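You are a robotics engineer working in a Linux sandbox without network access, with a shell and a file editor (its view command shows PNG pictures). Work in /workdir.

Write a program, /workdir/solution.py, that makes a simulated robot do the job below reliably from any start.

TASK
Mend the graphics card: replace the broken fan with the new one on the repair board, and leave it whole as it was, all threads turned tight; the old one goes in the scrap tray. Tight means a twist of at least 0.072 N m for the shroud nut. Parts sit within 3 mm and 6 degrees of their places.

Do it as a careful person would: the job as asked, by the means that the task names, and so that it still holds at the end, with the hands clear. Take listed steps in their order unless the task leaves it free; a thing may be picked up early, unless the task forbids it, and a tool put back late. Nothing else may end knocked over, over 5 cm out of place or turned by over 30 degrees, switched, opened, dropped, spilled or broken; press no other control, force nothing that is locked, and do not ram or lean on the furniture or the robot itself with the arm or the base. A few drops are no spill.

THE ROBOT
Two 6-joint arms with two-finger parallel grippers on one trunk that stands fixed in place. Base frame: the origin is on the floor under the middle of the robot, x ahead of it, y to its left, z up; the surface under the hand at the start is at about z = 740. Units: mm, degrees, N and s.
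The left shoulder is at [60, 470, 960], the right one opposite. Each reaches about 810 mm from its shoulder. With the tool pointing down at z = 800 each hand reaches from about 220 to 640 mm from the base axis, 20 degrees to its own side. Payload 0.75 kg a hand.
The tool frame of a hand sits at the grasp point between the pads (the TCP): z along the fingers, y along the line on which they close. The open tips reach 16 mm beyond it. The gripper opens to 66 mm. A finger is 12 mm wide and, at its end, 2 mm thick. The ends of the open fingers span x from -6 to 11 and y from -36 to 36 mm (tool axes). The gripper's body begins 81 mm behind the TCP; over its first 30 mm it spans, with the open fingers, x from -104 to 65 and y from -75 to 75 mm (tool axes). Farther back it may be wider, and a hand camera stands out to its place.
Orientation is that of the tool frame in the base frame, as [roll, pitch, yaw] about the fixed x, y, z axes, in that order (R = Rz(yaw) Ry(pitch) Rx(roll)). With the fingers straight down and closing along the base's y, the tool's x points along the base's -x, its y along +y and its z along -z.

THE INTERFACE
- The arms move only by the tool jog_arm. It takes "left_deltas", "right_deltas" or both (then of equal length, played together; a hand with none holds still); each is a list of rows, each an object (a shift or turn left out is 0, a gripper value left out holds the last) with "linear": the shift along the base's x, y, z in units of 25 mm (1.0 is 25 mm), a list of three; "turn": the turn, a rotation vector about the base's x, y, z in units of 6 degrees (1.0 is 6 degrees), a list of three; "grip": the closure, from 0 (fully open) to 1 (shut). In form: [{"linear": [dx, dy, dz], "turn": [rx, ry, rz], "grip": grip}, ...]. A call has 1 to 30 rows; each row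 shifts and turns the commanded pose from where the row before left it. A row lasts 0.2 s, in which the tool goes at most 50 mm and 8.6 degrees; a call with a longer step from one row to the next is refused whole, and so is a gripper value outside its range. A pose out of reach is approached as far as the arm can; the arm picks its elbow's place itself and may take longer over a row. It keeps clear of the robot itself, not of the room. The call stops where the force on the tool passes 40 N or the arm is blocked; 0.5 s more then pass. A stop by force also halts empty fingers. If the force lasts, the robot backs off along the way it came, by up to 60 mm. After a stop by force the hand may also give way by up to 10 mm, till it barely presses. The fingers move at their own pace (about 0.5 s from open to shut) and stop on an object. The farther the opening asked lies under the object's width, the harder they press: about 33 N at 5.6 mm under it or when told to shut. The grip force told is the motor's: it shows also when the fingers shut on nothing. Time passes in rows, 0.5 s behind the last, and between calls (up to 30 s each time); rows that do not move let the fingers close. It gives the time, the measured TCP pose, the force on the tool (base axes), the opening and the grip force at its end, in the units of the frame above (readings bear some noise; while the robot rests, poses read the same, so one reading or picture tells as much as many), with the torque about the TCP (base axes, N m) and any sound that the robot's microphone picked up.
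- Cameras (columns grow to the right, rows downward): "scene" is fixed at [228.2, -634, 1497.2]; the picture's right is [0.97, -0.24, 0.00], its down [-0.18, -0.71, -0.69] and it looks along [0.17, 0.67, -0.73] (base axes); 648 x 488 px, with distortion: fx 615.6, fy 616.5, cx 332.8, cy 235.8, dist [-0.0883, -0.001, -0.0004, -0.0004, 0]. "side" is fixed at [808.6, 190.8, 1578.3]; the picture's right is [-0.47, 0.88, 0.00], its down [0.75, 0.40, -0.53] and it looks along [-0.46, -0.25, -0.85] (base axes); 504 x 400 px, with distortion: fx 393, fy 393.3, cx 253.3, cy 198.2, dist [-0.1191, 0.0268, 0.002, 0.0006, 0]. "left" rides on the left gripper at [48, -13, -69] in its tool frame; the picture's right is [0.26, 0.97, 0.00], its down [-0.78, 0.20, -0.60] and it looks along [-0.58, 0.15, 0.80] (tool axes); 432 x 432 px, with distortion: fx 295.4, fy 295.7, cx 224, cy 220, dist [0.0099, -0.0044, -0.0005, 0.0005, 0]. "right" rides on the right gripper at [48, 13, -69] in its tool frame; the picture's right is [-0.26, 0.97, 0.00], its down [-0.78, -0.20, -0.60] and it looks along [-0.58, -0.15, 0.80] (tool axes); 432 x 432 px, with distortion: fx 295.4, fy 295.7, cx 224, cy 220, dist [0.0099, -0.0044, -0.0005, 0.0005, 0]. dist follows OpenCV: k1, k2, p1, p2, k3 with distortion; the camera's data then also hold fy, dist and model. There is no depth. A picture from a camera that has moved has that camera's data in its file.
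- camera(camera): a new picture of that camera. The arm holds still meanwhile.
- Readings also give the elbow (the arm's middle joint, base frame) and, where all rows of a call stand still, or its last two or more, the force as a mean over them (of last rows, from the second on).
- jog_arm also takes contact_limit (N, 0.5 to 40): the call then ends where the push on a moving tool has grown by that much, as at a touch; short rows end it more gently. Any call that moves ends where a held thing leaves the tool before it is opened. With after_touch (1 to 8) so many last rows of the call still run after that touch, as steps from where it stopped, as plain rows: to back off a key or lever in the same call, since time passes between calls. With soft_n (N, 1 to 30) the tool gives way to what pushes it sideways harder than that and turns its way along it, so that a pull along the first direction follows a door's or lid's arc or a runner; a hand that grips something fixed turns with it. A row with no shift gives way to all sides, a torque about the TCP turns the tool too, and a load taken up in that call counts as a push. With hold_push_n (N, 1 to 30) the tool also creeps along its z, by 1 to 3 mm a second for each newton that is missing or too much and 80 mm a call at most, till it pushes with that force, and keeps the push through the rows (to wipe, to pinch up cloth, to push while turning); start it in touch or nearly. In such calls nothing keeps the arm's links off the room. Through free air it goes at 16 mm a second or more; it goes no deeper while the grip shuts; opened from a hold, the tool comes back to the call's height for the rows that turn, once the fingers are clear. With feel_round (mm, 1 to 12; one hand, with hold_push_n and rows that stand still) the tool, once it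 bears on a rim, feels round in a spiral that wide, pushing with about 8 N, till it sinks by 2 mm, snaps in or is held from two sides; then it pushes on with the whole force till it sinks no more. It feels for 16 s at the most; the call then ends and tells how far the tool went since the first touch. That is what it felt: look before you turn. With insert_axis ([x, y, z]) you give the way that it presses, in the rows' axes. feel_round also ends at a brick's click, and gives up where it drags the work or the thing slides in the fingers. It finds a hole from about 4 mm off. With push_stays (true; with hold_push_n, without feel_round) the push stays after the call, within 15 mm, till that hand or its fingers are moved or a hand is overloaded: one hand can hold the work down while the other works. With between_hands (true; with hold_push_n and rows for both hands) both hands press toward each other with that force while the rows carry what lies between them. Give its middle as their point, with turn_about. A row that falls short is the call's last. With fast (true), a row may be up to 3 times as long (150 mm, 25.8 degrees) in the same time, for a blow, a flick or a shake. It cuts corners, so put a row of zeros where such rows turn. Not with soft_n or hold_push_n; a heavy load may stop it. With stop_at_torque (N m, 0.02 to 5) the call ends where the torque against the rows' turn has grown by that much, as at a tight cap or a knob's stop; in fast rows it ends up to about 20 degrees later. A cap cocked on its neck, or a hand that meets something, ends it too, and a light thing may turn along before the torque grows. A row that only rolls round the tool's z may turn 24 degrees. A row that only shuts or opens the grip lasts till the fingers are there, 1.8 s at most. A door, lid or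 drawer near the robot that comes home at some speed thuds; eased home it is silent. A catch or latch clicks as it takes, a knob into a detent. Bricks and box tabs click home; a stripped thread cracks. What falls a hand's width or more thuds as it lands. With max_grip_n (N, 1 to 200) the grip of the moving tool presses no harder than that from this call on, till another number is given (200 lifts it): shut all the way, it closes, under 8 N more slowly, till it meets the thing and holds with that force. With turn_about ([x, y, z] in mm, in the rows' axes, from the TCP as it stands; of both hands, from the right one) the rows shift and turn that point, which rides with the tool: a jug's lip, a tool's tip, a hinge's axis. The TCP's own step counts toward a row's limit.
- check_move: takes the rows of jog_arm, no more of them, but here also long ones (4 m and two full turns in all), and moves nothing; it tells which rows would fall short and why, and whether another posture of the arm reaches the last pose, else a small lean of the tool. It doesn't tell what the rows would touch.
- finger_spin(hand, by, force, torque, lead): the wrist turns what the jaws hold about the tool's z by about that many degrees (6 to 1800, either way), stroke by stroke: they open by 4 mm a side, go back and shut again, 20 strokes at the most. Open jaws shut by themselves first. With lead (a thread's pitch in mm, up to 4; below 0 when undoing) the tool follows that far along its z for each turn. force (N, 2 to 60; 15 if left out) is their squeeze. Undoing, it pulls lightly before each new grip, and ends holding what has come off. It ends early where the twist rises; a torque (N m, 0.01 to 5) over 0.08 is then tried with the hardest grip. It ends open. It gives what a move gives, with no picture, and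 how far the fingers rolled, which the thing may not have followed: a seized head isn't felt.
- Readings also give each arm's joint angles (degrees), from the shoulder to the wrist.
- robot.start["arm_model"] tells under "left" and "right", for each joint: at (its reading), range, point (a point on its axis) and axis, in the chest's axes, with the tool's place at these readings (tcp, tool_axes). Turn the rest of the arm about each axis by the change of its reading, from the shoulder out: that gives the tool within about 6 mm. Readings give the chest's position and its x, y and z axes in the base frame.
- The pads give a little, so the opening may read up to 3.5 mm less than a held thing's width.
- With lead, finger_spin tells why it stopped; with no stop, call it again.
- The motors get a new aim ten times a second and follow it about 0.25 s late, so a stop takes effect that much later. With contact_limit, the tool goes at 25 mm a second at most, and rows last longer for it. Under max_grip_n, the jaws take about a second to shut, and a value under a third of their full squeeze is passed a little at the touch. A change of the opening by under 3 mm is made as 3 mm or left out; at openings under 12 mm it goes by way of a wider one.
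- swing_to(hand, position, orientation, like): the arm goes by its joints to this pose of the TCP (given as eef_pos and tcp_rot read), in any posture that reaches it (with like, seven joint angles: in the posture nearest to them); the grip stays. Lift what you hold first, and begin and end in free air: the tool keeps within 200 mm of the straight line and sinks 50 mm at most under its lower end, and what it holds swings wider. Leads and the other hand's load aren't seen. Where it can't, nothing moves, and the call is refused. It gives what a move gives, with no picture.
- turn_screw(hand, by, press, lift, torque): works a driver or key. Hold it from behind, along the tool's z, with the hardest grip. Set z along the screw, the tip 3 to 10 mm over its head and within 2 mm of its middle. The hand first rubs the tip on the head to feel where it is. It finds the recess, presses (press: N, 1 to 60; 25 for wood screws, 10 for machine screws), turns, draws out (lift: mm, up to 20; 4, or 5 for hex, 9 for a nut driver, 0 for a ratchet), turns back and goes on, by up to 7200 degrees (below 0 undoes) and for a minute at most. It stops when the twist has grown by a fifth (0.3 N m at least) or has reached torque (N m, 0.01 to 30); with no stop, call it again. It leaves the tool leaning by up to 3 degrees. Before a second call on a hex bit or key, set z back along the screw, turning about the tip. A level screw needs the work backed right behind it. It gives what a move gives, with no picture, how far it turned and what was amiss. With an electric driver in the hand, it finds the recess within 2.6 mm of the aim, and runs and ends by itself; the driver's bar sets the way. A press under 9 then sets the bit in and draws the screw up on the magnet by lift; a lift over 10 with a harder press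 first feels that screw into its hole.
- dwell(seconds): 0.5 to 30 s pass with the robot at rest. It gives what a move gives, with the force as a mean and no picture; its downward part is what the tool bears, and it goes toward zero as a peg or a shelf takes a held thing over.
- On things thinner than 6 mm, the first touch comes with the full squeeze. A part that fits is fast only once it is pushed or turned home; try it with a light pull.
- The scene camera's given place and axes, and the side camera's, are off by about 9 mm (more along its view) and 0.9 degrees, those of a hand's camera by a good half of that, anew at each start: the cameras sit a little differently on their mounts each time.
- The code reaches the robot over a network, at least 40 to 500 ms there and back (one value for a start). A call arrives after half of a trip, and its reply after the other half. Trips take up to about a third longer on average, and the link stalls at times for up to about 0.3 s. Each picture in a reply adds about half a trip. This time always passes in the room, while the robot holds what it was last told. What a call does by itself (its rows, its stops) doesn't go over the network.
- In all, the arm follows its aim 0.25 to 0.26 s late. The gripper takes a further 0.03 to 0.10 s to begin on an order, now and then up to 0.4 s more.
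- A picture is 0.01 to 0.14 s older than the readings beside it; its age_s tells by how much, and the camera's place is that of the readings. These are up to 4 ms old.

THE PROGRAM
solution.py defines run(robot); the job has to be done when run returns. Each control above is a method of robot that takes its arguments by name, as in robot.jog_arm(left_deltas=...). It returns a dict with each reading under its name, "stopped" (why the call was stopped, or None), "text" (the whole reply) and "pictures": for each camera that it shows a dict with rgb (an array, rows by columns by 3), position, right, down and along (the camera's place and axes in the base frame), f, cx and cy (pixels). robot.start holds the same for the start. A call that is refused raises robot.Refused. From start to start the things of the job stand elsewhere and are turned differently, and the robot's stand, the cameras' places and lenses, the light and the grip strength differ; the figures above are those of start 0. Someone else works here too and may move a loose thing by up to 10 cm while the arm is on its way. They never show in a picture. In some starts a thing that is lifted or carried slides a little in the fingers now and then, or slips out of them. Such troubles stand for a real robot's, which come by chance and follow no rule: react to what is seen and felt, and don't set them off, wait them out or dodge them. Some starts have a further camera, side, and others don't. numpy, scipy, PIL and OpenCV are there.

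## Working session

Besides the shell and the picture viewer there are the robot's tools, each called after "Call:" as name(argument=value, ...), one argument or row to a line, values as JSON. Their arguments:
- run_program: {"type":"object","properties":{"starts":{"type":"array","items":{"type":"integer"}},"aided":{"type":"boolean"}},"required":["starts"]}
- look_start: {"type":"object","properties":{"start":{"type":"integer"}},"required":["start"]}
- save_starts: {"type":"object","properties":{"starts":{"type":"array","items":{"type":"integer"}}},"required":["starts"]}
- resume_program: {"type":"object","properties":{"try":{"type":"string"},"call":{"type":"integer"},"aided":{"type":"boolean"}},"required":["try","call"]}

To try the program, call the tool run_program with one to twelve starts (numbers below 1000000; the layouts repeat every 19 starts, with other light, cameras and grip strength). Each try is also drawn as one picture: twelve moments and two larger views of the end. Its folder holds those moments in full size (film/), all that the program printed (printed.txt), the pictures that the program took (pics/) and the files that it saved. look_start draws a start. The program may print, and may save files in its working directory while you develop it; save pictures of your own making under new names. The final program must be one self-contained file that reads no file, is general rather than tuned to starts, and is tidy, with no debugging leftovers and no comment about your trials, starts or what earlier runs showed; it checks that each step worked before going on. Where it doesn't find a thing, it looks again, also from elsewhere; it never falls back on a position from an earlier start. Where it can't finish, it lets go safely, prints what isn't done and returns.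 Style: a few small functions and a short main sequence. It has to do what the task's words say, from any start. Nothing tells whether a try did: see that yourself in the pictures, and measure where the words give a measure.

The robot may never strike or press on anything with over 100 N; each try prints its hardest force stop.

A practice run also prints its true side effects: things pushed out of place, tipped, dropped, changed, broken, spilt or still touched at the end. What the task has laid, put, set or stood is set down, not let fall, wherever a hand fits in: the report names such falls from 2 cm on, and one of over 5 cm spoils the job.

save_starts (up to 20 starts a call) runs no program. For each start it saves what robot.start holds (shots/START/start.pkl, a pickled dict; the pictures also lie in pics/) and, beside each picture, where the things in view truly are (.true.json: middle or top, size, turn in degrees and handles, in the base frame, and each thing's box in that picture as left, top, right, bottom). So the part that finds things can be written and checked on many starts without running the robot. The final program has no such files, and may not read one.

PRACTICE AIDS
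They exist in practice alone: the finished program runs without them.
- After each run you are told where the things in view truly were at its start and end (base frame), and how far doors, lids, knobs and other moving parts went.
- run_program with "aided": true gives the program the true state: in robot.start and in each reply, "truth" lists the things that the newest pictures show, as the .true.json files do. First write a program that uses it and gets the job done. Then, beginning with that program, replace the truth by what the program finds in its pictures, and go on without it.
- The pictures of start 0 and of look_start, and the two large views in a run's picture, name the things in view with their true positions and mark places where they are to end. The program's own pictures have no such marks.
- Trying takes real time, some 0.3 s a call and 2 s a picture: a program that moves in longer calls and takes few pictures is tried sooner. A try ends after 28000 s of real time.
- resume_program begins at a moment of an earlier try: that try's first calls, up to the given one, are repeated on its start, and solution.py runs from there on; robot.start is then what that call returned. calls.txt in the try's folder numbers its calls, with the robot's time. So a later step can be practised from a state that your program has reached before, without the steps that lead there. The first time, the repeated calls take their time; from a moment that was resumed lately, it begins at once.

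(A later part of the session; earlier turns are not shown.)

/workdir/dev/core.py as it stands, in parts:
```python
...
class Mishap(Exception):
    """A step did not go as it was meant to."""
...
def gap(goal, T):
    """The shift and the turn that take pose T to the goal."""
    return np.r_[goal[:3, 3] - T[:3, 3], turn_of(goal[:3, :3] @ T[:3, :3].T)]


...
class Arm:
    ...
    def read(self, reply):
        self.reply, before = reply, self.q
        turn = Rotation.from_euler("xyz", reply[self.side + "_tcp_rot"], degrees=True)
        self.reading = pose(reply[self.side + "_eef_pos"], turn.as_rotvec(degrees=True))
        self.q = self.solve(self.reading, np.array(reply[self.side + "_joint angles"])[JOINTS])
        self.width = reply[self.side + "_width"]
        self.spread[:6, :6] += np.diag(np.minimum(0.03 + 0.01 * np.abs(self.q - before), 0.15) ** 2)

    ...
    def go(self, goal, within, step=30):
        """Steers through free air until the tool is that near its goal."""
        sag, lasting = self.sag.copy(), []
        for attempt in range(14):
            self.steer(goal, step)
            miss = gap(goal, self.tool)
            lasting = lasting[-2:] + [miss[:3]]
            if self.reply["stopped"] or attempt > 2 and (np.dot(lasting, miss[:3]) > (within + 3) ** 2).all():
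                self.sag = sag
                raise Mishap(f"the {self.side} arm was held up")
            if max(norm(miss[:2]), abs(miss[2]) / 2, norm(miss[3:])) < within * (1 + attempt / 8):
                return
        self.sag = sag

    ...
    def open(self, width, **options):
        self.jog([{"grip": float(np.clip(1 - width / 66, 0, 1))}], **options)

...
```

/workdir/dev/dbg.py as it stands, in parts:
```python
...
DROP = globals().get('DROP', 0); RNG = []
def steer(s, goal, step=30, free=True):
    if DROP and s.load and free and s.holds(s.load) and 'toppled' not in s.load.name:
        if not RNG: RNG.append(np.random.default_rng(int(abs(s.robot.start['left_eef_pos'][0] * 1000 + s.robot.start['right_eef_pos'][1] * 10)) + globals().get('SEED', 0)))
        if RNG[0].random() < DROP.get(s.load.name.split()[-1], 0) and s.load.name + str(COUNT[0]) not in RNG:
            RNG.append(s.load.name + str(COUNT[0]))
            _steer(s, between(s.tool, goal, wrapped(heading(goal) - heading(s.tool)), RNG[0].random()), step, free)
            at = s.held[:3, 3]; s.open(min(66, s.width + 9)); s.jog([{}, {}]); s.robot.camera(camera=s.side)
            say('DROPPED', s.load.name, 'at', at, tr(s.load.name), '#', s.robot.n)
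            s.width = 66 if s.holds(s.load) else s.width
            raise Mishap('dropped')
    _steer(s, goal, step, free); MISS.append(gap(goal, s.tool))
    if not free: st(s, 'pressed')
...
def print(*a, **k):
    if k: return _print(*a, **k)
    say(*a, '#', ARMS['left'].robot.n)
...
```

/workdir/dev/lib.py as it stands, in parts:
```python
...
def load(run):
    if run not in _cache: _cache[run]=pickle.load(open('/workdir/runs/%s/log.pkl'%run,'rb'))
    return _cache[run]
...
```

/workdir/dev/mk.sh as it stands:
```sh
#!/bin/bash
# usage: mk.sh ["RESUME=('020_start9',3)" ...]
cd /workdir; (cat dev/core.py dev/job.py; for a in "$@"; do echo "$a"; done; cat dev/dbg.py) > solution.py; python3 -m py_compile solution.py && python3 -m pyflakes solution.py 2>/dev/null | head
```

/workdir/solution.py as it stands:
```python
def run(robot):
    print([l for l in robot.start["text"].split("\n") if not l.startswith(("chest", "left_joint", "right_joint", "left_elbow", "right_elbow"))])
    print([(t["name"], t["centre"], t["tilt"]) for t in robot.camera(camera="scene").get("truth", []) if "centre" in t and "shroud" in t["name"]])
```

Call:
resume_program(
  try="051_start404",
  call=368,
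  aided=true,
)

```text
start 404: the program ran to its end; ended at 562 s after 1 calls; force stops 0; side effects: none; picture: runs/053_start404/film.png
truly, at the start (base frame, mm): fan shroud middle [393.0, 22.0, 783.0], turned -90.0 degrees; fan middle [391.0, 253.0, 754.0], turned 130.0 degrees; fan middle [393.0, -9.0, 780.0], turned -90.0 degrees; shroud nut middle [393.0, 91.0, 799.0], turned -90.0 degrees; shroud nut middle [393.0, -47.0, 799.0], turned -90.0 degrees; broken fan middle [393.0, 53.0, 780.0], turned -90.0 degrees; scrap tray top [453.0, -213.0, 752.0], turned -90.0 degrees; graphics card middle [389.0, 23.0, 777.0], turned -90.0 degrees; repair board middle [413.0, 22.0, 752.0], turned -90.0 degrees; scrap tray middle [453.0, -213.0, 760.0], turned -90.0 degrees
truly, at the end (base frame, mm): fan shroud middle [468.0, 114.0, 754.0], turned -92.0 degrees; fan middle [393.0, 53.0, 780.0], turned 90.0 degrees; fan middle [394.0, -9.0, 780.0], turned -90.0 degrees; shroud nut middle [393.0, 149.0, 758.0], turned 171.0 degrees; shroud nut middle [394.0, -102.0, 758.0], turned -107.0 degrees; broken fan middle [457.0, -210.0, 758.0], turned -90.0 degrees; scrap tray top [453.0, -213.0, 752.0], turned -90.0 degrees; graphics card middle [389.0, 23.0, 777.0], turned -90.0 degrees; repair board middle [413.0, 22.0, 752.0], turned -90.0 degrees; scrap tray middle [453.0, -213.0, 760.0], turned -90.0 degrees; graphics card leaflet middle [731.0, 58.0, 873.0], turned -75.0 degrees; yellow plug middle [562.0, -677.0, 745.0], turned -90.0 degrees
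['time: 561.3', 'left_eef_pos: [464.1, 108.0, 828.5]', 'left_tcp_rot: [-177.0, -0.4, 88.6]', 'left_ft_force: [3.8, -3.0, 0.9]', 'left_wrist_torque: [0.02, 0.09, -0.02]', 'left_width: 10.1', 'left_grasp_force: 0.1', 'right_eef_pos: [414.5, -324.2, 950.3]', 'right_tcp_rot: [-178.4, 0.0, -87.6]', 'right_ft_force: [1.7, 1.4, 0.8]', 'right_wrist_torque: [-0.07, 0.12, -0.02]', 'right_width: 62.0', 'right_grasp_force: 0.1', "left joints allow a turn about the tool's z of: [120.0, -220.0]", 'stopped in row 5 (left hand): the held thing left the tool; the commanded pose is now the measured one']
[('fan shroud', [468.0, 114.0, 754.0], 0), ('shroud nut', [393.0, 149.0, 758.0], 0), ('shroud nut', [394.0, -102.0, 758.0], 0)]
```

Call:
resume_program(
  try="051_start408",
  call=255,
  aided=true,
)

```text
start 408: the program ran to its end; ended at 395 s after 1 calls; force stops 0; side effects: none; picture: runs/054_start408/film.png
truly, at the start (base frame, mm): fan shroud middle [343.0, 22.0, 783.0], turned -90.0 degrees; fan middle [365.0, 238.0, 754.0], turned -72.0 degrees; fan middle [343.0, -9.0, 780.0], turned -90.0 degrees; shroud nut middle [343.0, 91.0, 799.0], turned -90.0 degrees; shroud nut middle [343.0, -47.0, 799.0], turned -90.0 degrees; broken fan middle [343.0, 53.0, 780.0], turned -90.0 degrees; scrap tray top [403.0, -213.0, 752.0], turned -90.0 degrees; graphics card middle [339.0, 23.0, 777.0], turned -90.0 degrees; repair board middle [363.0, 22.0, 752.0], turned -90.0 degrees; scrap tray middle [403.0, -213.0, 760.0], turned -90.0 degrees
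truly, at the end (base frame, mm): fan shroud middle [441.0, 46.0, 754.0], turned -90.0 degrees; fan middle [365.0, 238.0, 754.0], turned -72.0 degrees; fan middle [343.0, -9.0, 780.0], turned -90.0 degrees; shroud nut middle [347.0, 147.0, 758.0], turned -169.0 degrees; shroud nut middle [342.0, -102.0, 758.0], turned -108.0 degrees; broken fan middle [343.0, 53.0, 780.0], turned -90.0 degrees; scrap tray top [403.0, -213.0, 752.0], turned -90.0 degrees; repair board middle [363.0, 22.0, 752.0], turned -90.0 degrees; graphics card middle [339.0, 23.0, 777.0], turned -90.0 degrees; scrap tray middle [403.0, -213.0, 760.0], turned -90.0 degrees; graphics card leaflet middle [687.0, 28.0, 873.0], turned -81.0 degrees
['time: 394.9', 'left_eef_pos: [438.8, 29.6, 802.9]', 'left_tcp_rot: [177.8, -0.6, 88.4]', 'left_ft_force: [-7.6, 10.4, -0.3]', 'left_wrist_torque: [-0.23, -0.08, 0.02]', 'left_width: 9.6', 'left_grasp_force: 0.0', 'right_eef_pos: [360.9, -329.3, 952.5]', 'right_tcp_rot: [177.9, 1.6, -90.1]', 'right_ft_force: [1.4, 1.1, 0.5]', 'right_wrist_torque: [-0.05, 0.17, -0.04]', 'right_width: 28.2', 'right_grasp_force: 0.0', "left joints allow a turn about the tool's z of: [130.0, -210.0]", 'stopped in row 1 (left hand): the held thing left the tool; the commanded pose is now the measured one']
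[('fan shroud', [441.0, 46.0, 754.0], 0), ('shroud nut', [347.0, 147.0, 758.0], 0), ('shroud nut', [342.0, -102.0, 758.0], 0)]
```

Call:
resume_program(
  try="051_start410",
  call=357,
  aided=true,
)

```text
start 410: the program ran to its end; ended at 516 s after 1 calls; force stops 0; side effects: none; picture: runs/055_start410/film.png
truly, at the start (base frame, mm): fan shroud middle [293.0, -28.0, 783.0], turned -90.0 degrees; fan middle [336.0, 174.0, 754.0], turned -84.0 degrees; fan middle [293.0, -59.0, 780.0], turned -90.0 degrees; shroud nut middle [293.0, 41.0, 799.0], turned -90.0 degrees; shroud nut middle [293.0, -97.0, 799.0], turned -90.0 degrees; broken fan middle [293.0, 3.0, 780.0], turned -90.0 degrees; scrap tray top [353.0, -263.0, 752.0], turned -90.0 degrees; graphics card middle [289.0, -27.0, 777.0], turned -90.0 degrees; repair board middle [313.0, -28.0, 752.0], turned -90.0 degrees; scrap tray middle [353.0, -263.0, 760.0], turned -90.0 degrees; graphics card leaflet middle [613.0, -99.0, 873.0], turned -85.0 degrees
truly, at the end (base frame, mm): fan shroud middle [371.0, -29.0, 764.0], turned -90.0 degrees; fan middle [294.0, 3.0, 780.0], turned -90.0 degrees; fan middle [293.0, -58.0, 780.0], turned -90.0 degrees; shroud nut middle [369.0, 44.0, 758.0], turned -166.0 degrees; shroud nut middle [368.0, -99.0, 758.0], turned -112.0 degrees; broken fan middle [357.0, -262.0, 758.0], turned -90.0 degrees; scrap tray top [353.0, -263.0, 752.0], turned -90.0 degrees; graphics card middle [289.0, -27.0, 777.0], turned -90.0 degrees; repair board middle [313.0, -28.0, 752.0], turned -90.0 degrees; scrap tray middle [353.0, -263.0, 760.0], turned -90.0 degrees; graphics card leaflet middle [613.0, -99.0, 873.0], turned -85.0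 degrees
['time: 515.8', 'left_eef_pos: [310.6, 325.6, 949.4]', 'left_tcp_rot: [-179.4, -0.7, 83.2]', 'left_ft_force: [2.7, -1.4, 2.4]', 'left_wrist_torque: [0.13, 0.14, -0.02]', 'left_width: 61.9', 'left_grasp_force: 0.1', 'right_eef_pos: [361.0, -17.7, 819.9]', 'right_tcp_rot: [-177.1, 0.7, -90.3]', 'right_ft_force: [0.8, -0.1, 0.2]', 'right_wrist_torque: [0.07, 0.08, -0.01]', 'right_width: 21.6', 'right_grasp_force: 0.1', "right joints allow a turn about the tool's z of: [200.0, -140.0]", 'stopped in row 4 (right hand): the held thing left the tool; the commanded pose is now the measured one']
[('fan shroud', [371.0, -29.0, 764.0], 0), ('shroud nut', [369.0, 44.0, 758.0], 0), ('shroud nut', [368.0, -99.0, 758.0], 0)]
```

Call:
resume_program(
  try="051_start400",
  call=526,
  aided=true,
)

```text
start 400: the program ran to its end; ended at 730 s after 1 calls; force stops 0; side effects: none; picture: runs/056_start400/film.png
truly, at the start (base frame, mm): fan shroud middle [393.0, -28.0, 783.0], turned -90.0 degrees; fan middle [314.0, 160.0, 754.0], turned 169.0 degrees; fan middle [393.0, -59.0, 780.0], turned -90.0 degrees; shroud nut middle [393.0, 41.0, 799.0], turned -90.0 degrees; shroud nut middle [393.0, -97.0, 799.0], turned -90.0 degrees; broken fan middle [393.0, 3.0, 780.0], turned -90.0 degrees; scrap tray top [453.0, -263.0, 752.0], turned -90.0 degrees; graphics card middle [389.0, -27.0, 777.0], turned -90.0 degrees; repair board middle [413.0, -28.0, 752.0], turned -90.0 degrees; scrap tray middle [453.0, -263.0, 760.0], turned -90.0 degrees; graphics card leaflet middle [756.0, 48.0, 873.0], turned -90.0 degrees
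truly, at the end (base frame, mm): fan shroud middle [393.0, -27.0, 783.0], turned -90.0 degrees; fan middle [393.0, 3.0, 780.0], turned -180.0 degrees; fan middle [393.0, -59.0, 780.0], turned -90.0 degrees; shroud nut middle [393.0, 41.0, 803.0], turned 174.0 degrees; shroud nut middle [393.0, -97.0, 799.0], turned -120.0 degrees; broken fan middle [454.0, -259.0, 758.0], turned -90.0 degrees; scrap tray top [453.0, -263.0, 752.0], turned -90.0 degrees; graphics card middle [389.0, -27.0, 777.0], turned -90.0 degrees; repair board middle [413.0, -28.0, 752.0], turned -90.0 degrees; scrap tray middle [453.0, -263.0, 760.0], turned -90.0 degrees; graphics card leaflet middle [756.0, 48.0, 873.0], turned -90.0 degrees
['time: 730.2', 'left_eef_pos: [393.5, 47.6, 853.1]', 'left_tcp_rot: [-175.7, 0.4, 90.6]', 'left_ft_force: [-8.9, 9.3, 0.4]', 'left_wrist_torque: [-0.14, -0.12, 0.0]', 'left_width: 42.4', 'left_grasp_force: 0.1', 'right_eef_pos: [410.4, -375.8, 953.4]', 'right_tcp_rot: [-179.1, 3.5, -96.7]', 'right_ft_force: [7.2, 2.2, 0.0]', 'right_wrist_torque: [-0.1, 0.04, 0.03]', 'right_width: 28.4', 'right_grasp_force: 0.2', "left joints allow a turn about the tool's z of: [130.0, -210.0]"]
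[('fan shroud', [393.0, -27.0, 783.0], 0), ('shroud nut', [393.0, 41.0, 803.0], 0), ('shroud nut', [393.0, -97.0, 799.0], 0)]
```

```bash
cd /workdir && cp dev/final_051.py solution.py; for f in runs/0*/log.txt; do if ! grep -q DROPPED $f; then awk -v f=$f '/^STEP/{s=$0} /held thing left/{print f, s, "|", $2}' $f; fi; done | cut -c1-140; ls -d runs/0[345]*/log.txt | wc -l
```

```text
runs/021_start11/log.txt STEP 9 tighten left nut # 376 t 481.0 cpu 26 | 436
runs/021_start2/log.txt STEP 9 tighten left nut # 378 t 556.1 cpu 31 | 438
runs/021_start2/log.txt STEP 11 tighten right nut # 497 t 742.1 cpu 33 | 565
runs/033_start118/log.txt STEP 7 install shroud # 347 t 506.3 cpu 33 | 372
runs/036_start100/log.txt STEP 9 T left nut # 643 t 806.9 cpu 33 | 698
runs/036_start11/log.txt STEP 6 T left nut # 386 t 474.5 cpu 29 | 481
runs/036_start11/log.txt STEP 7 T right nut # 540 t 640.2 cpu 50 | 595
runs/036_start117/log.txt STEP 7 T right nut # 479 t 585.2 cpu 27 | 543
runs/038_start206/log.txt STEP 7 install shroud # 325 t 460.1 cpu 28 | 340
runs/045_start251/log.txt STEP 6 install new fan # 334 t 476.8 cpu 52 | 353
runs/046_start251/log.txt STEP 6 install new fan # 334 t 0 cpu 1 | 360
runs/049_start251/log.txt STEP 4 take_off shroud # 234 t 357.1 cpu 43 | 247
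144
```

```bash
cd /workdir && python3 - <<'E'
p='dev/core.py'; s=open(p).read()
old='''raise Mishap(f"the {self.side} arm was held up")'''
new='''raise Mishap(self.reply["stopped"] or f"the {self.side} arm does not get to its aim")'''
assert s.count(old)==1
open(p,'w').write(s.replace(old,new))
p='dev/dbg.py'; s=open(p).read()
old="if RNG[0].random() < DROP.get(s.load.name.split()[-1], 0) and"
new="if RNG[0].random() < DROP.get(s.load.name.split()[-1], 0) * (0.3 + norm(gap(goal, s.tool)[:2]) / 10) and"
assert s.count(old)==1
open(p,'w').write(s.replace(old,new))
import pickle
LOG,_=pickle.load(open('runs/049_start251/log.pkl','rb'))
print({r['stopped'] for _,_,r in LOG if r.get('stopped')})
E
dev/mk.sh "DROP={'shroud':.1}" "STOP=10"
```

```text
{'stopped in row 8 (left hand): the torque grew by the amount asked; the commanded pose is now the measured one', 'stopped in row 3 (left hand): the torque grew by the amount asked; the commanded pose is now the measured one', 'stopped in row 11 (left hand): the torque grew by the amount asked; the commanded pose is now the measured one', 'stopped in row 10 (left hand): the torque grew by the amount asked; the commanded pose is now the measured one', 'stopped in row 7 (left hand): the held thing left the tool; the commanded pose is now the measured one'}
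```

Call:
run_program(
  starts=[291,292,293,294,295,296,297,298,299,312,313,314],
  aided=true,
)

```text
start 291: the program ran to its end; ended at 1766 s after 461 calls; force stops 0; side effects: none; picture: runs/057_start291/film.png
truly, at the start (base frame, mm): fan shroud middle [393.0, -78.0, 783.0], turned -90.0 degrees; fan middle [419.0, 149.0, 754.0], turned 145.0 degrees; fan middle [393.0, -109.0, 780.0], turned -90.0 degrees; shroud nut middle [393.0, -9.0, 799.0], turned -90.0 degrees; shroud nut middle [393.0, -147.0, 799.0], turned -90.0 degrees; broken fan middle [393.0, -47.0, 780.0], turned -90.0 degrees; scrap tray top [453.0, -313.0, 752.0], turned -90.0 degrees; graphics card middle [389.0, -77.0, 777.0], turned -90.0 degrees; repair board middle [413.0, -78.0, 752.0], turned -90.0 degrees; scrap tray middle [453.0, -313.0, 760.0], turned -90.0 degrees; graphics card leaflet middle [730.0, 15.0, 873.0], turned -104.0 degrees
truly, at the end (base frame, mm): fan shroud middle [372.0, -77.0, 784.0], turned -90.0 degrees; fan middle [419.0, 149.0, 754.0], turned 145.0 degrees; fan middle [394.0, -109.0, 780.0], turned -90.0 degrees; shroud nut middle [470.0, -52.0, 758.0], turned -104.0 degrees; shroud nut middle [391.0, -202.0, 758.0], turned -105.0 degrees; broken fan middle [394.0, -47.0, 780.0], turned -90.0 degrees; scrap tray top [453.0, -313.0, 752.0], turned -90.0 degrees; scrap tray middle [453.0, -313.0, 760.0], turned -90.0 degrees; graphics card middle [389.0, -77.0, 777.0], turned -90.0 degrees; repair board middle [413.0, -78.0, 752.0], turned -90.0 degrees; graphics card leaflet middle [730.0, 15.0, 873.0], turned -104.0 degrees
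DROPPED shroud at [-10.08   1.65  69.18] [(372, -77, 784, -90, 27)] # 252
dropped # 252
the shroud is nowhere to be seen # 281
the shroud is nowhere to be seen # 312
the shroud is nowhere to be seen # 341
the shroud is nowhere to be seen # 370
the shroud is nowhere to be seen # 399
the shroud is nowhere to be seen # 428
the shroud is nowhere to be seen # 457
not done: take off shroud # 457
not done: scrap broken fan # 460
not done: install new fan # 460
not done: install shroud # 460
not done: install left nut # 460
not done: install right nut # 460
not done: fasten right nut # 460
not done: fasten left nut # 460

start 292: the program ran to its end; ended at 968 s after 542 calls; force stops 0; side effects: none; picture: runs/057_start292/film.png
truly, at the start (base frame, mm): fan shroud middle [393.0, 72.0, 783.0], turned -90.0 degrees; fan middle [348.0, 295.0, 754.0], turned -71.0 degrees; fan middle [393.0, 41.0, 780.0], turned -90.0 degrees; shroud nut middle [393.0, 141.0, 799.0], turned -90.0 degrees; shroud nut middle [393.0, 3.0, 799.0], turned -90.0 degrees; broken fan middle [393.0, 103.0, 780.0], turned -90.0 degrees; scrap tray top [453.0, -163.0, 752.0], turned -90.0 degrees; scrap tray middle [453.0, -163.0, 760.0], turned -90.0 degrees; graphics card middle [389.0, 73.0, 777.0], turned -90.0 degrees; repair board middle [413.0, 72.0, 752.0], turned -90.0 degrees; graphics card leaflet middle [723.0, 119.0, 873.0], turned -78.0 degrees
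truly, at the end (base frame, mm): fan shroud middle [394.0, 72.0, 783.0], turned -90.0 degrees; fan middle [394.0, 102.0, 780.0], turned -90.0 degrees; fan middle [393.0, 41.0, 780.0], turned -90.0 degrees; shroud nut middle [393.0, 141.0, 803.0], turned 169.0 degrees; shroud nut middle [393.0, 3.0, 803.0], turned -167.0 degrees; broken fan middle [455.0, -161.0, 758.0], turned -90.0 degrees; scrap tray top [453.0, -163.0, 752.0], turned -90.0 degrees; graphics card middle [389.0, 73.0, 777.0], turned -90.0 degrees; repair board middle [413.0, 72.0, 752.0], turned -90.0 degrees; scrap tray middle [453.0, -163.0, 760.0], turned -90.0 degrees; graphics card leaflet middle [723.0, 119.0, 873.0], turned -78.0 degrees; yellow plug middle [562.0, -627.0, 745.0], turned -90.0 degrees
DROPPED shroud at [17.31 15.65 69.13] [(475, 93, 754, -86, 180)] # 253
dropped # 253
the new fan is not where it was # 336
the left arm does not get to its aim # 406
DROPPED shroud at [28.06 22.82 70.47] [(479, 87, 754, -92, 0)] # 412
dropped # 412

start 293: the program ran to its end; ended at 1798 s after 461 calls; force stops 0; side effects: none; picture: runs/057_start293/film.png
truly, at the start (base frame, mm): fan shroud middle [343.0, -128.0, 783.0], turned -90.0 degrees; fan middle [292.0, 160.0, 754.0], turned -15.0 degrees; fan middle [343.0, -159.0, 780.0], turned -90.0 degrees; shroud nut middle [343.0, -59.0, 799.0], turned -90.0 degrees; shroud nut middle [343.0, -197.0, 799.0], turned -90.0 degrees; broken fan middle [343.0, -97.0, 780.0], turned -90.0 degrees; scrap tray top [403.0, -363.0, 752.0], turned -90.0 degrees; graphics card middle [339.0, -127.0, 777.0], turned -90.0 degrees; repair board middle [363.0, -128.0, 752.0], turned -90.0 degrees; scrap tray middle [403.0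, -363.0, 760.0], turned -90.0 degrees; graphics card leaflet middle [683.0, -17.0, 873.0], turned -90.0 degrees
truly, at the end (base frame, mm): fan shroud middle [382.0, -131.0, 773.0], turned -89.0 degrees; fan middle [292.0, 160.0, 754.0], turned -15.0 degrees; fan middle [344.0, -160.0, 780.0], turned -90.0 degrees; shroud nut middle [344.0, -3.0, 758.0], turned -105.0 degrees; shroud nut middle [344.0, -254.0, 758.0], turned -97.0 degrees; broken fan middle [344.0, -98.0, 780.0], turned -90.0 degrees; scrap tray top [403.0, -363.0, 752.0], turned -90.0 degrees; scrap tray middle [403.0, -363.0, 760.0], turned -90.0 degrees; graphics card middle [339.0, -127.0, 777.0], turned -90.0 degrees; repair board middle [363.0, -128.0, 752.0], turned -90.0 degrees; graphics card leaflet middle [683.0, -17.0, 873.0], turned -90.0 degrees; yellow plug middle [512.0, -827.0, 745.0], turned -90.0 degrees
DROPPED shroud at [39.65 -1.2  69.96] [(382, -131, 773, -89, 44)] # 255
dropped # 255
the shroud is nowhere to be seen # 283
the shroud is nowhere to be seen # 312
the shroud is nowhere to be seen # 341
the shroud is nowhere to be seen # 370
the shroud is nowhere to be seen # 399
the shroud is nowhere to be seen # 428
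the shroud is nowhere to be seen # 457
not done: take off shroud # 457
not done: scrap broken fan # 460
not done: install new fan # 460
not done: install shroud # 460
not done: install left nut # 460
not done: install right nut # 460
not done: fasten right nut # 460
not done: fasten left nut # 460

start 294: the program ran to its end; ended at 952 s after 531 calls; force stops 0; side effects: none; picture: runs/057_start294/film.png
truly, at the start (base frame, mm): fan shroud middle [343.0, 22.0, 783.0], turned -90.0 degrees; fan middle [365.0, 238.0, 754.0], turned -72.0 degrees; fan middle [343.0, -9.0, 780.0], turned -90.0 degrees; shroud nut middle [343.0, 91.0, 799.0], turned -90.0 degrees; shroud nut middle [343.0, -47.0, 799.0], turned -90.0 degrees; broken fan middle [343.0, 53.0, 780.0], turned -90.0 degrees; scrap tray top [403.0, -213.0, 752.0], turned -90.0 degrees; scrap tray middle [403.0, -213.0, 760.0], turned -90.0 degrees; graphics card middle [339.0, 23.0, 777.0], turned -90.0 degrees; repair board middle [363.0, 22.0, 752.0], turned -90.0 degrees; graphics card leaflet middle [687.0, 28.0, 873.0], turned -81.0 degrees
truly, at the end (base frame, mm): fan shroud middle [344.0, 21.0, 783.0], turned -90.0 degrees; fan middle [343.0, 53.0, 780.0], turned -90.0 degrees; fan middle [343.0, -8.0, 780.0], turned -91.0 degrees; shroud nut middle [343.0, 91.0, 803.0], turned -171.0 degrees; shroud nut middle [343.0, -47.0, 803.0], turned -106.0 degrees; broken fan middle [405.0, -211.0, 758.0], turned -89.0 degrees; scrap tray top [403.0, -213.0, 752.0], turned -90.0 degrees; graphics card middle [339.0, 23.0, 777.0], turned -90.0 degrees; repair board middle [363.0, 22.0, 752.0], turned -90.0 degrees; scrap tray middle [403.0, -213.0, 760.0], turned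 -90.0 degrees; graphics card leaflet middle [687.0, 28.0, 873.0], turned -81.0 degrees
DROPPED shroud at [ 1.   -1.09 66.25] [(342, 21, 783, -90, 0)] # 249
dropped # 249
the fingers took the broken fan too high, or too near what lies under it # 307
DROPPED shroud at [76.56 17.58 47.58] [(419, 40, 754, -90, 0)] # 394
dropped # 394

start 295: the program ran to its end; ended at 663 s after 479 calls; force stops 0; side effects: none; picture: runs/057_start295/film.png
truly, at the start (base frame, mm): fan shroud middle [393.0, 22.0, 783.0], turned -90.0 degrees; fan middle [453.0, 255.0, 754.0], turned -89.0 degrees; fan middle [393.0, -9.0, 780.0], turned -90.0 degrees; shroud nut middle [393.0, 91.0, 799.0], turned -90.0 degrees; shroud nut middle [393.0, -47.0, 799.0], turned -90.0 degrees; broken fan middle [393.0, 53.0, 780.0], turned -90.0 degrees; scrap tray top [453.0, -213.0, 752.0], turned -90.0 degrees; scrap tray middle [453.0, -213.0, 760.0], turned -90.0 degrees; graphics card middle [389.0, 23.0, 777.0], turned -90.0 degrees; repair board middle [413.0, 22.0, 752.0], turned -90.0 degrees; graphics card leaflet middle [739.0, -71.0, 873.0], turned -90.0 degrees
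truly, at the end (base frame, mm): fan shroud middle [394.0, 21.0, 783.0], turned -90.0 degrees; fan middle [393.0, 52.0, 780.0], turned -90.0 degrees; fan middle [393.0, -9.0, 780.0], turned -90.0 degrees; shroud nut middle [393.0, 91.0, 803.0], turned 178.0 degrees; shroud nut middle [393.0, -47.0, 803.0], turned -109.0 degrees; broken fan middle [455.0, -211.0, 758.0], turned -89.0 degrees; scrap tray top [453.0, -213.0, 752.0], turned -90.0 degrees; graphics card middle [389.0, 23.0, 777.0], turned -90.0 degrees; repair board middle [413.0, 22.0, 752.0], turned -90.0 degrees; scrap tray middle [453.0, -213.0, 760.0], turned -90.0 degrees; graphics card leaflet middle [739.0, -71.0, 873.0], turned -90.0 degrees
DROPPED shroud at [89.38 72.86 39.69] [(483, 94, 754, -90, 0)] # 262
dropped # 262
the shroud is not where it was # 344

start 296: the program ran to its end; ended at 1798 s after 486 calls; force stops 0; side effects: none; picture: runs/057_start296/film.png
truly, at the start (base frame, mm): fan shroud middle [293.0, -28.0, 783.0], turned -90.0 degrees; fan middle [336.0, 174.0, 754.0], turned -84.0 degrees; fan middle [293.0, -59.0, 780.0], turned -90.0 degrees; shroud nut middle [293.0, 41.0, 799.0], turned -90.0 degrees; shroud nut middle [293.0, -97.0, 799.0], turned -90.0 degrees; broken fan middle [293.0, 3.0, 780.0], turned -90.0 degrees; scrap tray top [353.0, -263.0, 752.0], turned -90.0 degrees; graphics card middle [289.0, -27.0, 777.0], turned -90.0 degrees; repair board middle [313.0, -28.0, 752.0], turned -90.0 degrees; scrap tray middle [353.0, -263.0, 760.0], turned -90.0 degrees; graphics card leaflet middle [613.0, -99.0, 873.0], turned -85.0 degrees
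truly, at the end (base frame, mm): fan shroud middle [327.0, -31.0, 773.0], turned -91.0 degrees; fan middle [336.0, 174.0, 754.0], turned -84.0 degrees; fan middle [293.0, -59.0, 780.0], turned -90.0 degrees; shroud nut middle [382.0, 42.0, 756.0], turned -102.0 degrees; shroud nut middle [367.0, -98.0, 758.0], turned -107.0 degrees; broken fan middle [293.0, 2.0, 780.0], turned -90.0 degrees; scrap tray top [353.0, -263.0, 752.0], turned -90.0 degrees; scrap tray middle [353.0, -263.0, 760.0], turned -90.0 degrees; graphics card middle [289.0, -27.0, 777.0], turned -90.0 degrees; repair board middle [313.0, -28.0, 752.0], turned -90.0 degrees; graphics card leaflet middle [613.0, -99.0, 873.0], turned -85.0 degrees; yellow plug middle [463.0, -727.0, 745.0], turned -90.0 degrees
DROPPED shroud at [39.16 -3.71 69.89] [(327, -31, 773, -91, 44)] # 250
dropped # 250
the shroud is nowhere to be seen # 286
the shroud is nowhere to be seen # 319
the shroud is nowhere to be seen # 354
the shroud is nowhere to be seen # 387
the shroud is nowhere to be seen # 418
the shroud is nowhere to be seen # 449
the shroud is nowhere to be seen # 482
not done: take off shroud # 482
not done: scrap broken fan # 485
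not done: install new fan # 485
not done: install shroud # 485
not done: install left nut # 485
not done: install right nut # 485
not done: fasten right nut # 485
not done: fasten left nut # 485

start 297: the program ran to its end; ended at 943 s after 494 calls; force stops 1, the hardest at 40 N; side effects: none; picture: runs/057_start297/film.png
truly, at the start (base frame, mm): fan shroud middle [393.0, -28.0, 783.0], turned -90.0 degrees; fan middle [330.0, 203.0, 754.0], turned 46.0 degrees; fan middle [393.0, -59.0, 780.0], turned -90.0 degrees; shroud nut middle [393.0, 41.0, 799.0], turned -90.0 degrees; shroud nut middle [393.0, -97.0, 799.0], turned -90.0 degrees; broken fan middle [393.0, 3.0, 780.0], turned -90.0 degrees; scrap tray top [453.0, -263.0, 752.0], turned -90.0 degrees; graphics card middle [389.0, -27.0, 777.0], turned -90.0 degrees; repair board middle [413.0, -28.0, 752.0], turned -90.0 degrees; scrap tray middle [453.0, -263.0, 760.0], turned -90.0 degrees
truly, at the end (base frame, mm): fan shroud middle [461.0, -73.0, 763.0], turned -89.0 degrees; fan middle [393.0, 3.0, 780.0], turned 90.0 degrees; fan middle [393.0, -59.0, 780.0], turned -90.0 degrees; shroud nut middle [393.0, 97.0, 758.0], turned -178.0 degrees; shroud nut middle [393.0, -151.0, 758.0], turned -103.0 degrees; broken fan middle [455.0, -262.0, 758.0], turned -90.0 degrees; scrap tray top [454.0, -263.0, 752.0], turned -90.0 degrees; scrap tray middle [454.0, -263.0, 760.0], turned -90.0 degrees; graphics card middle [390.0, -26.0, 777.0], turned -90.0 degrees; repair board middle [413.0, -28.0, 752.0], turned -90.0 degrees; yellow plug middle [562.0, -727.0, 745.0], turned -90.0 degrees; graphics card leaflet middle [725.0, 27.0, 873.0], turned -86.0 degrees
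DROPPED shroud at [ 74.16 -55.65  48.07] [(468, -83, 754, -90, 0)] # 260
dropped # 260
the fingers took the broken fan too high, or too near what lies under it # 287
the right arm does not get to its aim # 372
the right arm does not get to its aim # 384
the right arm does not get to its aim # 397
the right arm does not get to its aim # 411
the right arm does not get to its aim # 425
stopped in row 4 (right hand): the force on the tool passed its limit at 40 N (the readings are from after the stop); the commanded pose is now the measured one # 436
DROPPED shroud at [ 65.02 -45.11  59.1 ] [(461, -73, 763, -89, 17)] # 460
dropped # 460
the shroud is nowhere to be seen # 490
not done: install shroud # 490
not done: install left nut # 493
not done: install right nut # 493
not done: fasten right nut # 493
not done: fasten left nut # 493

start 298: the program ran to its end; ended at 1849 s after 484 calls; force stops 0; side effects: none; picture: runs/057_start298/film.png
truly, at the start (base frame, mm): fan shroud middle [393.0, -78.0, 783.0], turned -90.0 degrees; fan middle [460.0, 139.0, 754.0], turned 105.0 degrees; fan middle [393.0, -109.0, 780.0], turned -90.0 degrees; shroud nut middle [393.0, -9.0, 799.0], turned -90.0 degrees; shroud nut middle [393.0, -147.0, 799.0], turned -90.0 degrees; broken fan middle [393.0, -47.0, 780.0], turned -90.0 degrees; scrap tray top [453.0, -313.0, 752.0], turned -90.0 degrees; graphics card middle [389.0, -77.0, 777.0], turned -90.0 degrees; scrap tray middle [453.0, -313.0, 760.0], turned -90.0 degrees; repair board middle [413.0, -78.0, 752.0], turned -90.0 degrees; graphics card leaflet middle [741.0, -127.0, 873.0], turned -95.0 degrees
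truly, at the end (base frame, mm): fan shroud middle [351.0, -77.0, 773.0], turned -89.0 degrees; fan middle [460.0, 139.0, 754.0], turned 105.0 degrees; fan middle [394.0, -109.0, 780.0], turned -90.0 degrees; shroud nut middle [468.0, -64.0, 758.0], turned -106.0 degrees; shroud nut middle [393.0, -204.0, 758.0], turned -89.0 degrees; broken fan middle [394.0, -47.0, 780.0], turned -90.0 degrees; scrap tray top [453.0, -313.0, 752.0], turned -90.0 degrees; scrap tray middle [453.0, -313.0, 760.0], turned -90.0 degrees; graphics card middle [389.0, -77.0, 777.0], turned -90.0 degrees; repair board middle [413.0, -78.0, 752.0], turned -90.0 degrees
DROPPED shroud at [-42.66   1.17  68.53] [(351, -77, 773, -89, 44)] # 263
dropped # 263
the shroud is nowhere to be seen # 294
the shroud is nowhere to be seen # 325
the shroud is nowhere to be seen # 356
the shroud is nowhere to be seen # 387
the shroud is nowhere to be seen # 418
the shroud is nowhere to be seen # 449
the shroud is nowhere to be seen # 480
not done: take off shroud # 480
not done: scrap broken fan # 483
not done: install new fan # 483
not done: install shroud # 483
not done: install left nut # 483
not done: install right nut # 483
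not done: fasten right nut # 483
not done: fasten left nut # 483

start 299: the program ran to its end; ended at 2071 s after 643 calls; force stops 0; side effects: none; picture: runs/057_start299/film.png
truly, at the start (base frame, mm): fan shroud middle [393.0, 22.0, 783.0], turned -90.0 degrees; fan middle [312.0, 219.0, 754.0], turned -142.0 degrees; fan middle [393.0, -9.0, 780.0], turned -90.0 degrees; shroud nut middle [393.0, 91.0, 799.0], turned -90.0 degrees; shroud nut middle [393.0, -47.0, 799.0], turned -90.0 degrees; broken fan middle [393.0, 53.0, 780.0], turned -90.0 degrees; scrap tray top [453.0, -213.0, 752.0], turned -90.0 degrees; scrap tray middle [453.0, -213.0, 760.0], turned -90.0 degrees; graphics card middle [389.0, 23.0, 777.0], turned -90.0 degrees; repair board middle [413.0, 22.0, 752.0], turned -90.0 degrees; graphics card leaflet middle [711.0, 21.0, 873.0], turned -87.0 degrees
truly, at the end (base frame, mm): fan shroud middle [435.0, 29.0, 775.0], turned -90.0 degrees; fan middle [392.0, 52.0, 780.0], turned 180.0 degrees; fan middle [392.0, -9.0, 780.0], turned -90.0 degrees; shroud nut middle [393.0, 150.0, 758.0], turned -179.0 degrees; shroud nut middle [389.0, -106.0, 758.0], turned -106.0 degrees; broken fan middle [451.0, -213.0, 758.0], turned -90.0 degrees; scrap tray top [453.0, -213.0, 752.0], turned -90.0 degrees; scrap tray middle [453.0, -213.0, 760.0], turned -90.0 degrees; graphics card middle [389.0, 23.0, 777.0], turned -90.0 degrees; repair board middle [413.0, 22.0, 752.0], turned -90.0 degrees; yellow plug middle [562.0, -677.0, 745.0], turned -90.0 degrees
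DROPPED shroud at [25.93 18.85 70.34] [(478, 48, 754, -85, 180)] # 260
dropped # 260
the fingers took the broken fan too high, or too near what lies under it # 297
DROPPED shroud at [37.3  12.11 67.79] [(435, 29, 775, -90, 129)] # 399
dropped # 399
the shroud is nowhere to be seen # 437
the shroud is nowhere to be seen # 471
the shroud is nowhere to be seen # 505
the shroud is nowhere to be seen # 536
the shroud is nowhere to be seen # 567
the shroud is nowhere to be seen # 602
the shroud is nowhere to be seen # 639
not done: install shroud # 639
not done: install left nut # 642
not done: install right nut # 642
not done: fasten right nut # 642
not done: fasten left nut # 642

start 312: the program ran to its end; ended at 695 s after 505 calls; force stops 0; side effects: none; picture: runs/057_start312/film.png
truly, at the start (base frame, mm): fan shroud middle [343.0, -128.0, 783.0], turned -90.0 degrees; fan middle [292.0, 160.0, 754.0], turned -15.0 degrees; fan middle [343.0, -159.0, 780.0], turned -90.0 degrees; shroud nut middle [343.0, -59.0, 799.0], turned -90.0 degrees; shroud nut middle [343.0, -197.0, 799.0], turned -90.0 degrees; broken fan middle [343.0, -97.0, 780.0], turned -90.0 degrees; scrap tray top [403.0, -363.0, 752.0], turned -90.0 degrees; graphics card middle [339.0, -127.0, 777.0], turned -90.0 degrees; repair board middle [363.0, -128.0, 752.0], turned -90.0 degrees; scrap tray middle [403.0, -363.0, 760.0], turned -90.0 degrees; graphics card leaflet middle [683.0, -17.0, 873.0], turned -90.0 degrees
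truly, at the end (base frame, mm): fan shroud middle [344.0, -127.0, 783.0], turned -90.0 degrees; fan middle [343.0, -97.0, 780.0], turned 0.0 degrees; fan middle [343.0, -159.0, 780.0], turned -90.0 degrees; shroud nut middle [343.0, -59.0, 803.0], turned -106.0 degrees; shroud nut middle [343.0, -197.0, 803.0], turned -92.0 degrees; broken fan middle [406.0, -362.0, 758.0], turned -91.0 degrees; scrap tray top [403.0, -363.0, 752.0], turned -90.0 degrees; graphics card middle [339.0, -127.0, 777.0], turned -90.0 degrees; repair board middle [363.0, -128.0, 752.0], turned -90.0 degrees; scrap tray middle [403.0, -363.0, 760.0], turned -90.0 degrees; graphics card leaflet middle [683.0, -17.0, 873.0], turned -90.0 degrees
the shroud is not where it was # 349
DROPPED shroud at [101.84  59.76  32.31] [(446, -67, 754, -92, 0)] # 373
dropped # 373

start 313: the program ran to its end; ended at 1087 s after 533 calls; force stops 0; side effects: none; picture: runs/057_start313/film.png
truly, at the start (base frame, mm): fan shroud middle [343.0, 22.0, 783.0], turned -90.0 degrees; fan middle [365.0, 238.0, 754.0], turned -73.0 degrees; fan middle [343.0, -9.0, 780.0], turned -90.0 degrees; shroud nut middle [343.0, 91.0, 799.0], turned -90.0 degrees; shroud nut middle [343.0, -47.0, 799.0], turned -90.0 degrees; broken fan middle [343.0, 53.0, 780.0], turned -90.0 degrees; scrap tray top [403.0, -213.0, 752.0], turned -90.0 degrees; graphics card middle [339.0, 23.0, 777.0], turned -90.0 degrees; scrap tray middle [403.0, -213.0, 760.0], turned -90.0 degrees; repair board middle [363.0, 22.0, 752.0], turned -90.0 degrees; graphics card leaflet middle [687.0, 28.0, 873.0], turned -81.0 degrees
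truly, at the end (base frame, mm): fan shroud middle [443.0, 37.0, 754.0], turned -91.0 degrees; fan middle [344.0, 53.0, 780.0], turned -90.0 degrees; fan middle [344.0, -10.0, 780.0], turned -90.0 degrees; shroud nut middle [349.0, 148.0, 758.0], turned -169.0 degrees; shroud nut middle [343.0, -102.0, 758.0], turned -106.0 degrees; broken fan middle [406.0, -210.0, 758.0], turned -90.0 degrees; scrap tray top [403.0, -213.0, 752.0], turned -90.0 degrees; scrap tray middle [403.0, -213.0, 760.0], turned -90.0 degrees; graphics card middle [339.0, 23.0, 777.0], turned -90.0 degrees; repair board middle [363.0, 22.0, 752.0], turned -90.0 degrees
DROPPED shroud at [41.21 12.91 71.18] [(445, 35, 754, -88, 180)] # 256
dropped # 256
the shroud is not where it was # 351
the shroud is not where it was # 375
DROPPED shroud at [97.59 16.95 41.39] [(441, 34, 754, -88, 180)] # 406
dropped # 406
the left arm does not get to its aim # 443
the shroud is not where it was # 458
the shroud is not where it was # 472
the left arm does not get to its aim # 513
the shroud is not where it was # 529
not done: install shroud # 529
not done: install left nut # 532
not done: install right nut # 532
not done: fasten right nut # 532
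not done: fasten left nut # 532

start 314: the program ran to its end; ended at 1791 s after 469 calls; force stops 0; side effects: none; picture: runs/057_start314/film.png
truly, at the start (base frame, mm): fan shroud middle [393.0, 22.0, 783.0], turned -90.0 degrees; fan middle [453.0, 255.0, 754.0], turned -89.0 degrees; fan middle [393.0, -9.0, 780.0], turned -90.0 degrees; shroud nut middle [393.0, 91.0, 799.0], turned -90.0 degrees; shroud nut middle [393.0, -47.0, 799.0], turned -90.0 degrees; broken fan middle [393.0, 53.0, 780.0], turned -90.0 degrees; scrap tray top [453.0, -213.0, 752.0], turned -90.0 degrees; graphics card middle [389.0, 23.0, 777.0], turned -90.0 degrees; repair board middle [413.0, 22.0, 752.0], turned -90.0 degrees; scrap tray middle [453.0, -213.0, 760.0], turned -90.0 degrees; graphics card leaflet middle [739.0, -71.0, 873.0], turned -90.0 degrees
truly, at the end (base frame, mm): fan shroud middle [427.0, 46.0, 773.0], turned -90.0 degrees; fan middle [453.0, 255.0, 754.0], turned -89.0 degrees; fan middle [392.0, -9.0, 780.0], turned -90.0 degrees; shroud nut middle [392.0, 148.0, 758.0], turned 180.0 degrees; shroud nut middle [393.0, -104.0, 758.0], turned -105.0 degrees; broken fan middle [392.0, 53.0, 780.0], turned -91.0 degrees; scrap tray top [453.0, -213.0, 752.0], turned -90.0 degrees; scrap tray middle [453.0, -213.0, 760.0], turned -90.0 degrees; graphics card middle [389.0, 23.0, 777.0], turned -90.0 degrees; repair board middle [413.0, 22.0, 752.0], turned -90.0 degrees; graphics card leaflet middle [739.0, -71.0, 873.0], turned -90.0 degrees; yellow plug middle [562.0, -677.0, 745.0], turned -90.0 degrees
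DROPPED shroud at [31.52 24.39 67.02] [(427, 46, 773, -90, 44)] # 249
dropped # 249
the shroud is nowhere to be seen # 279
the shroud is nowhere to be seen # 310
the shroud is nowhere to be seen # 341
the shroud is nowhere to be seen # 372
the shroud is nowhere to be seen # 403
the shroud is nowhere to be seen # 434
the shroud is nowhere to be seen # 465
not done: take off shroud # 465
not done: scrap broken fan # 468
not done: install new fan # 468
not done: install shroud # 468
not done: install left nut # 468
not done: install right nut # 468
not done: fasten right nut # 468
not done: fasten left nut # 468
```

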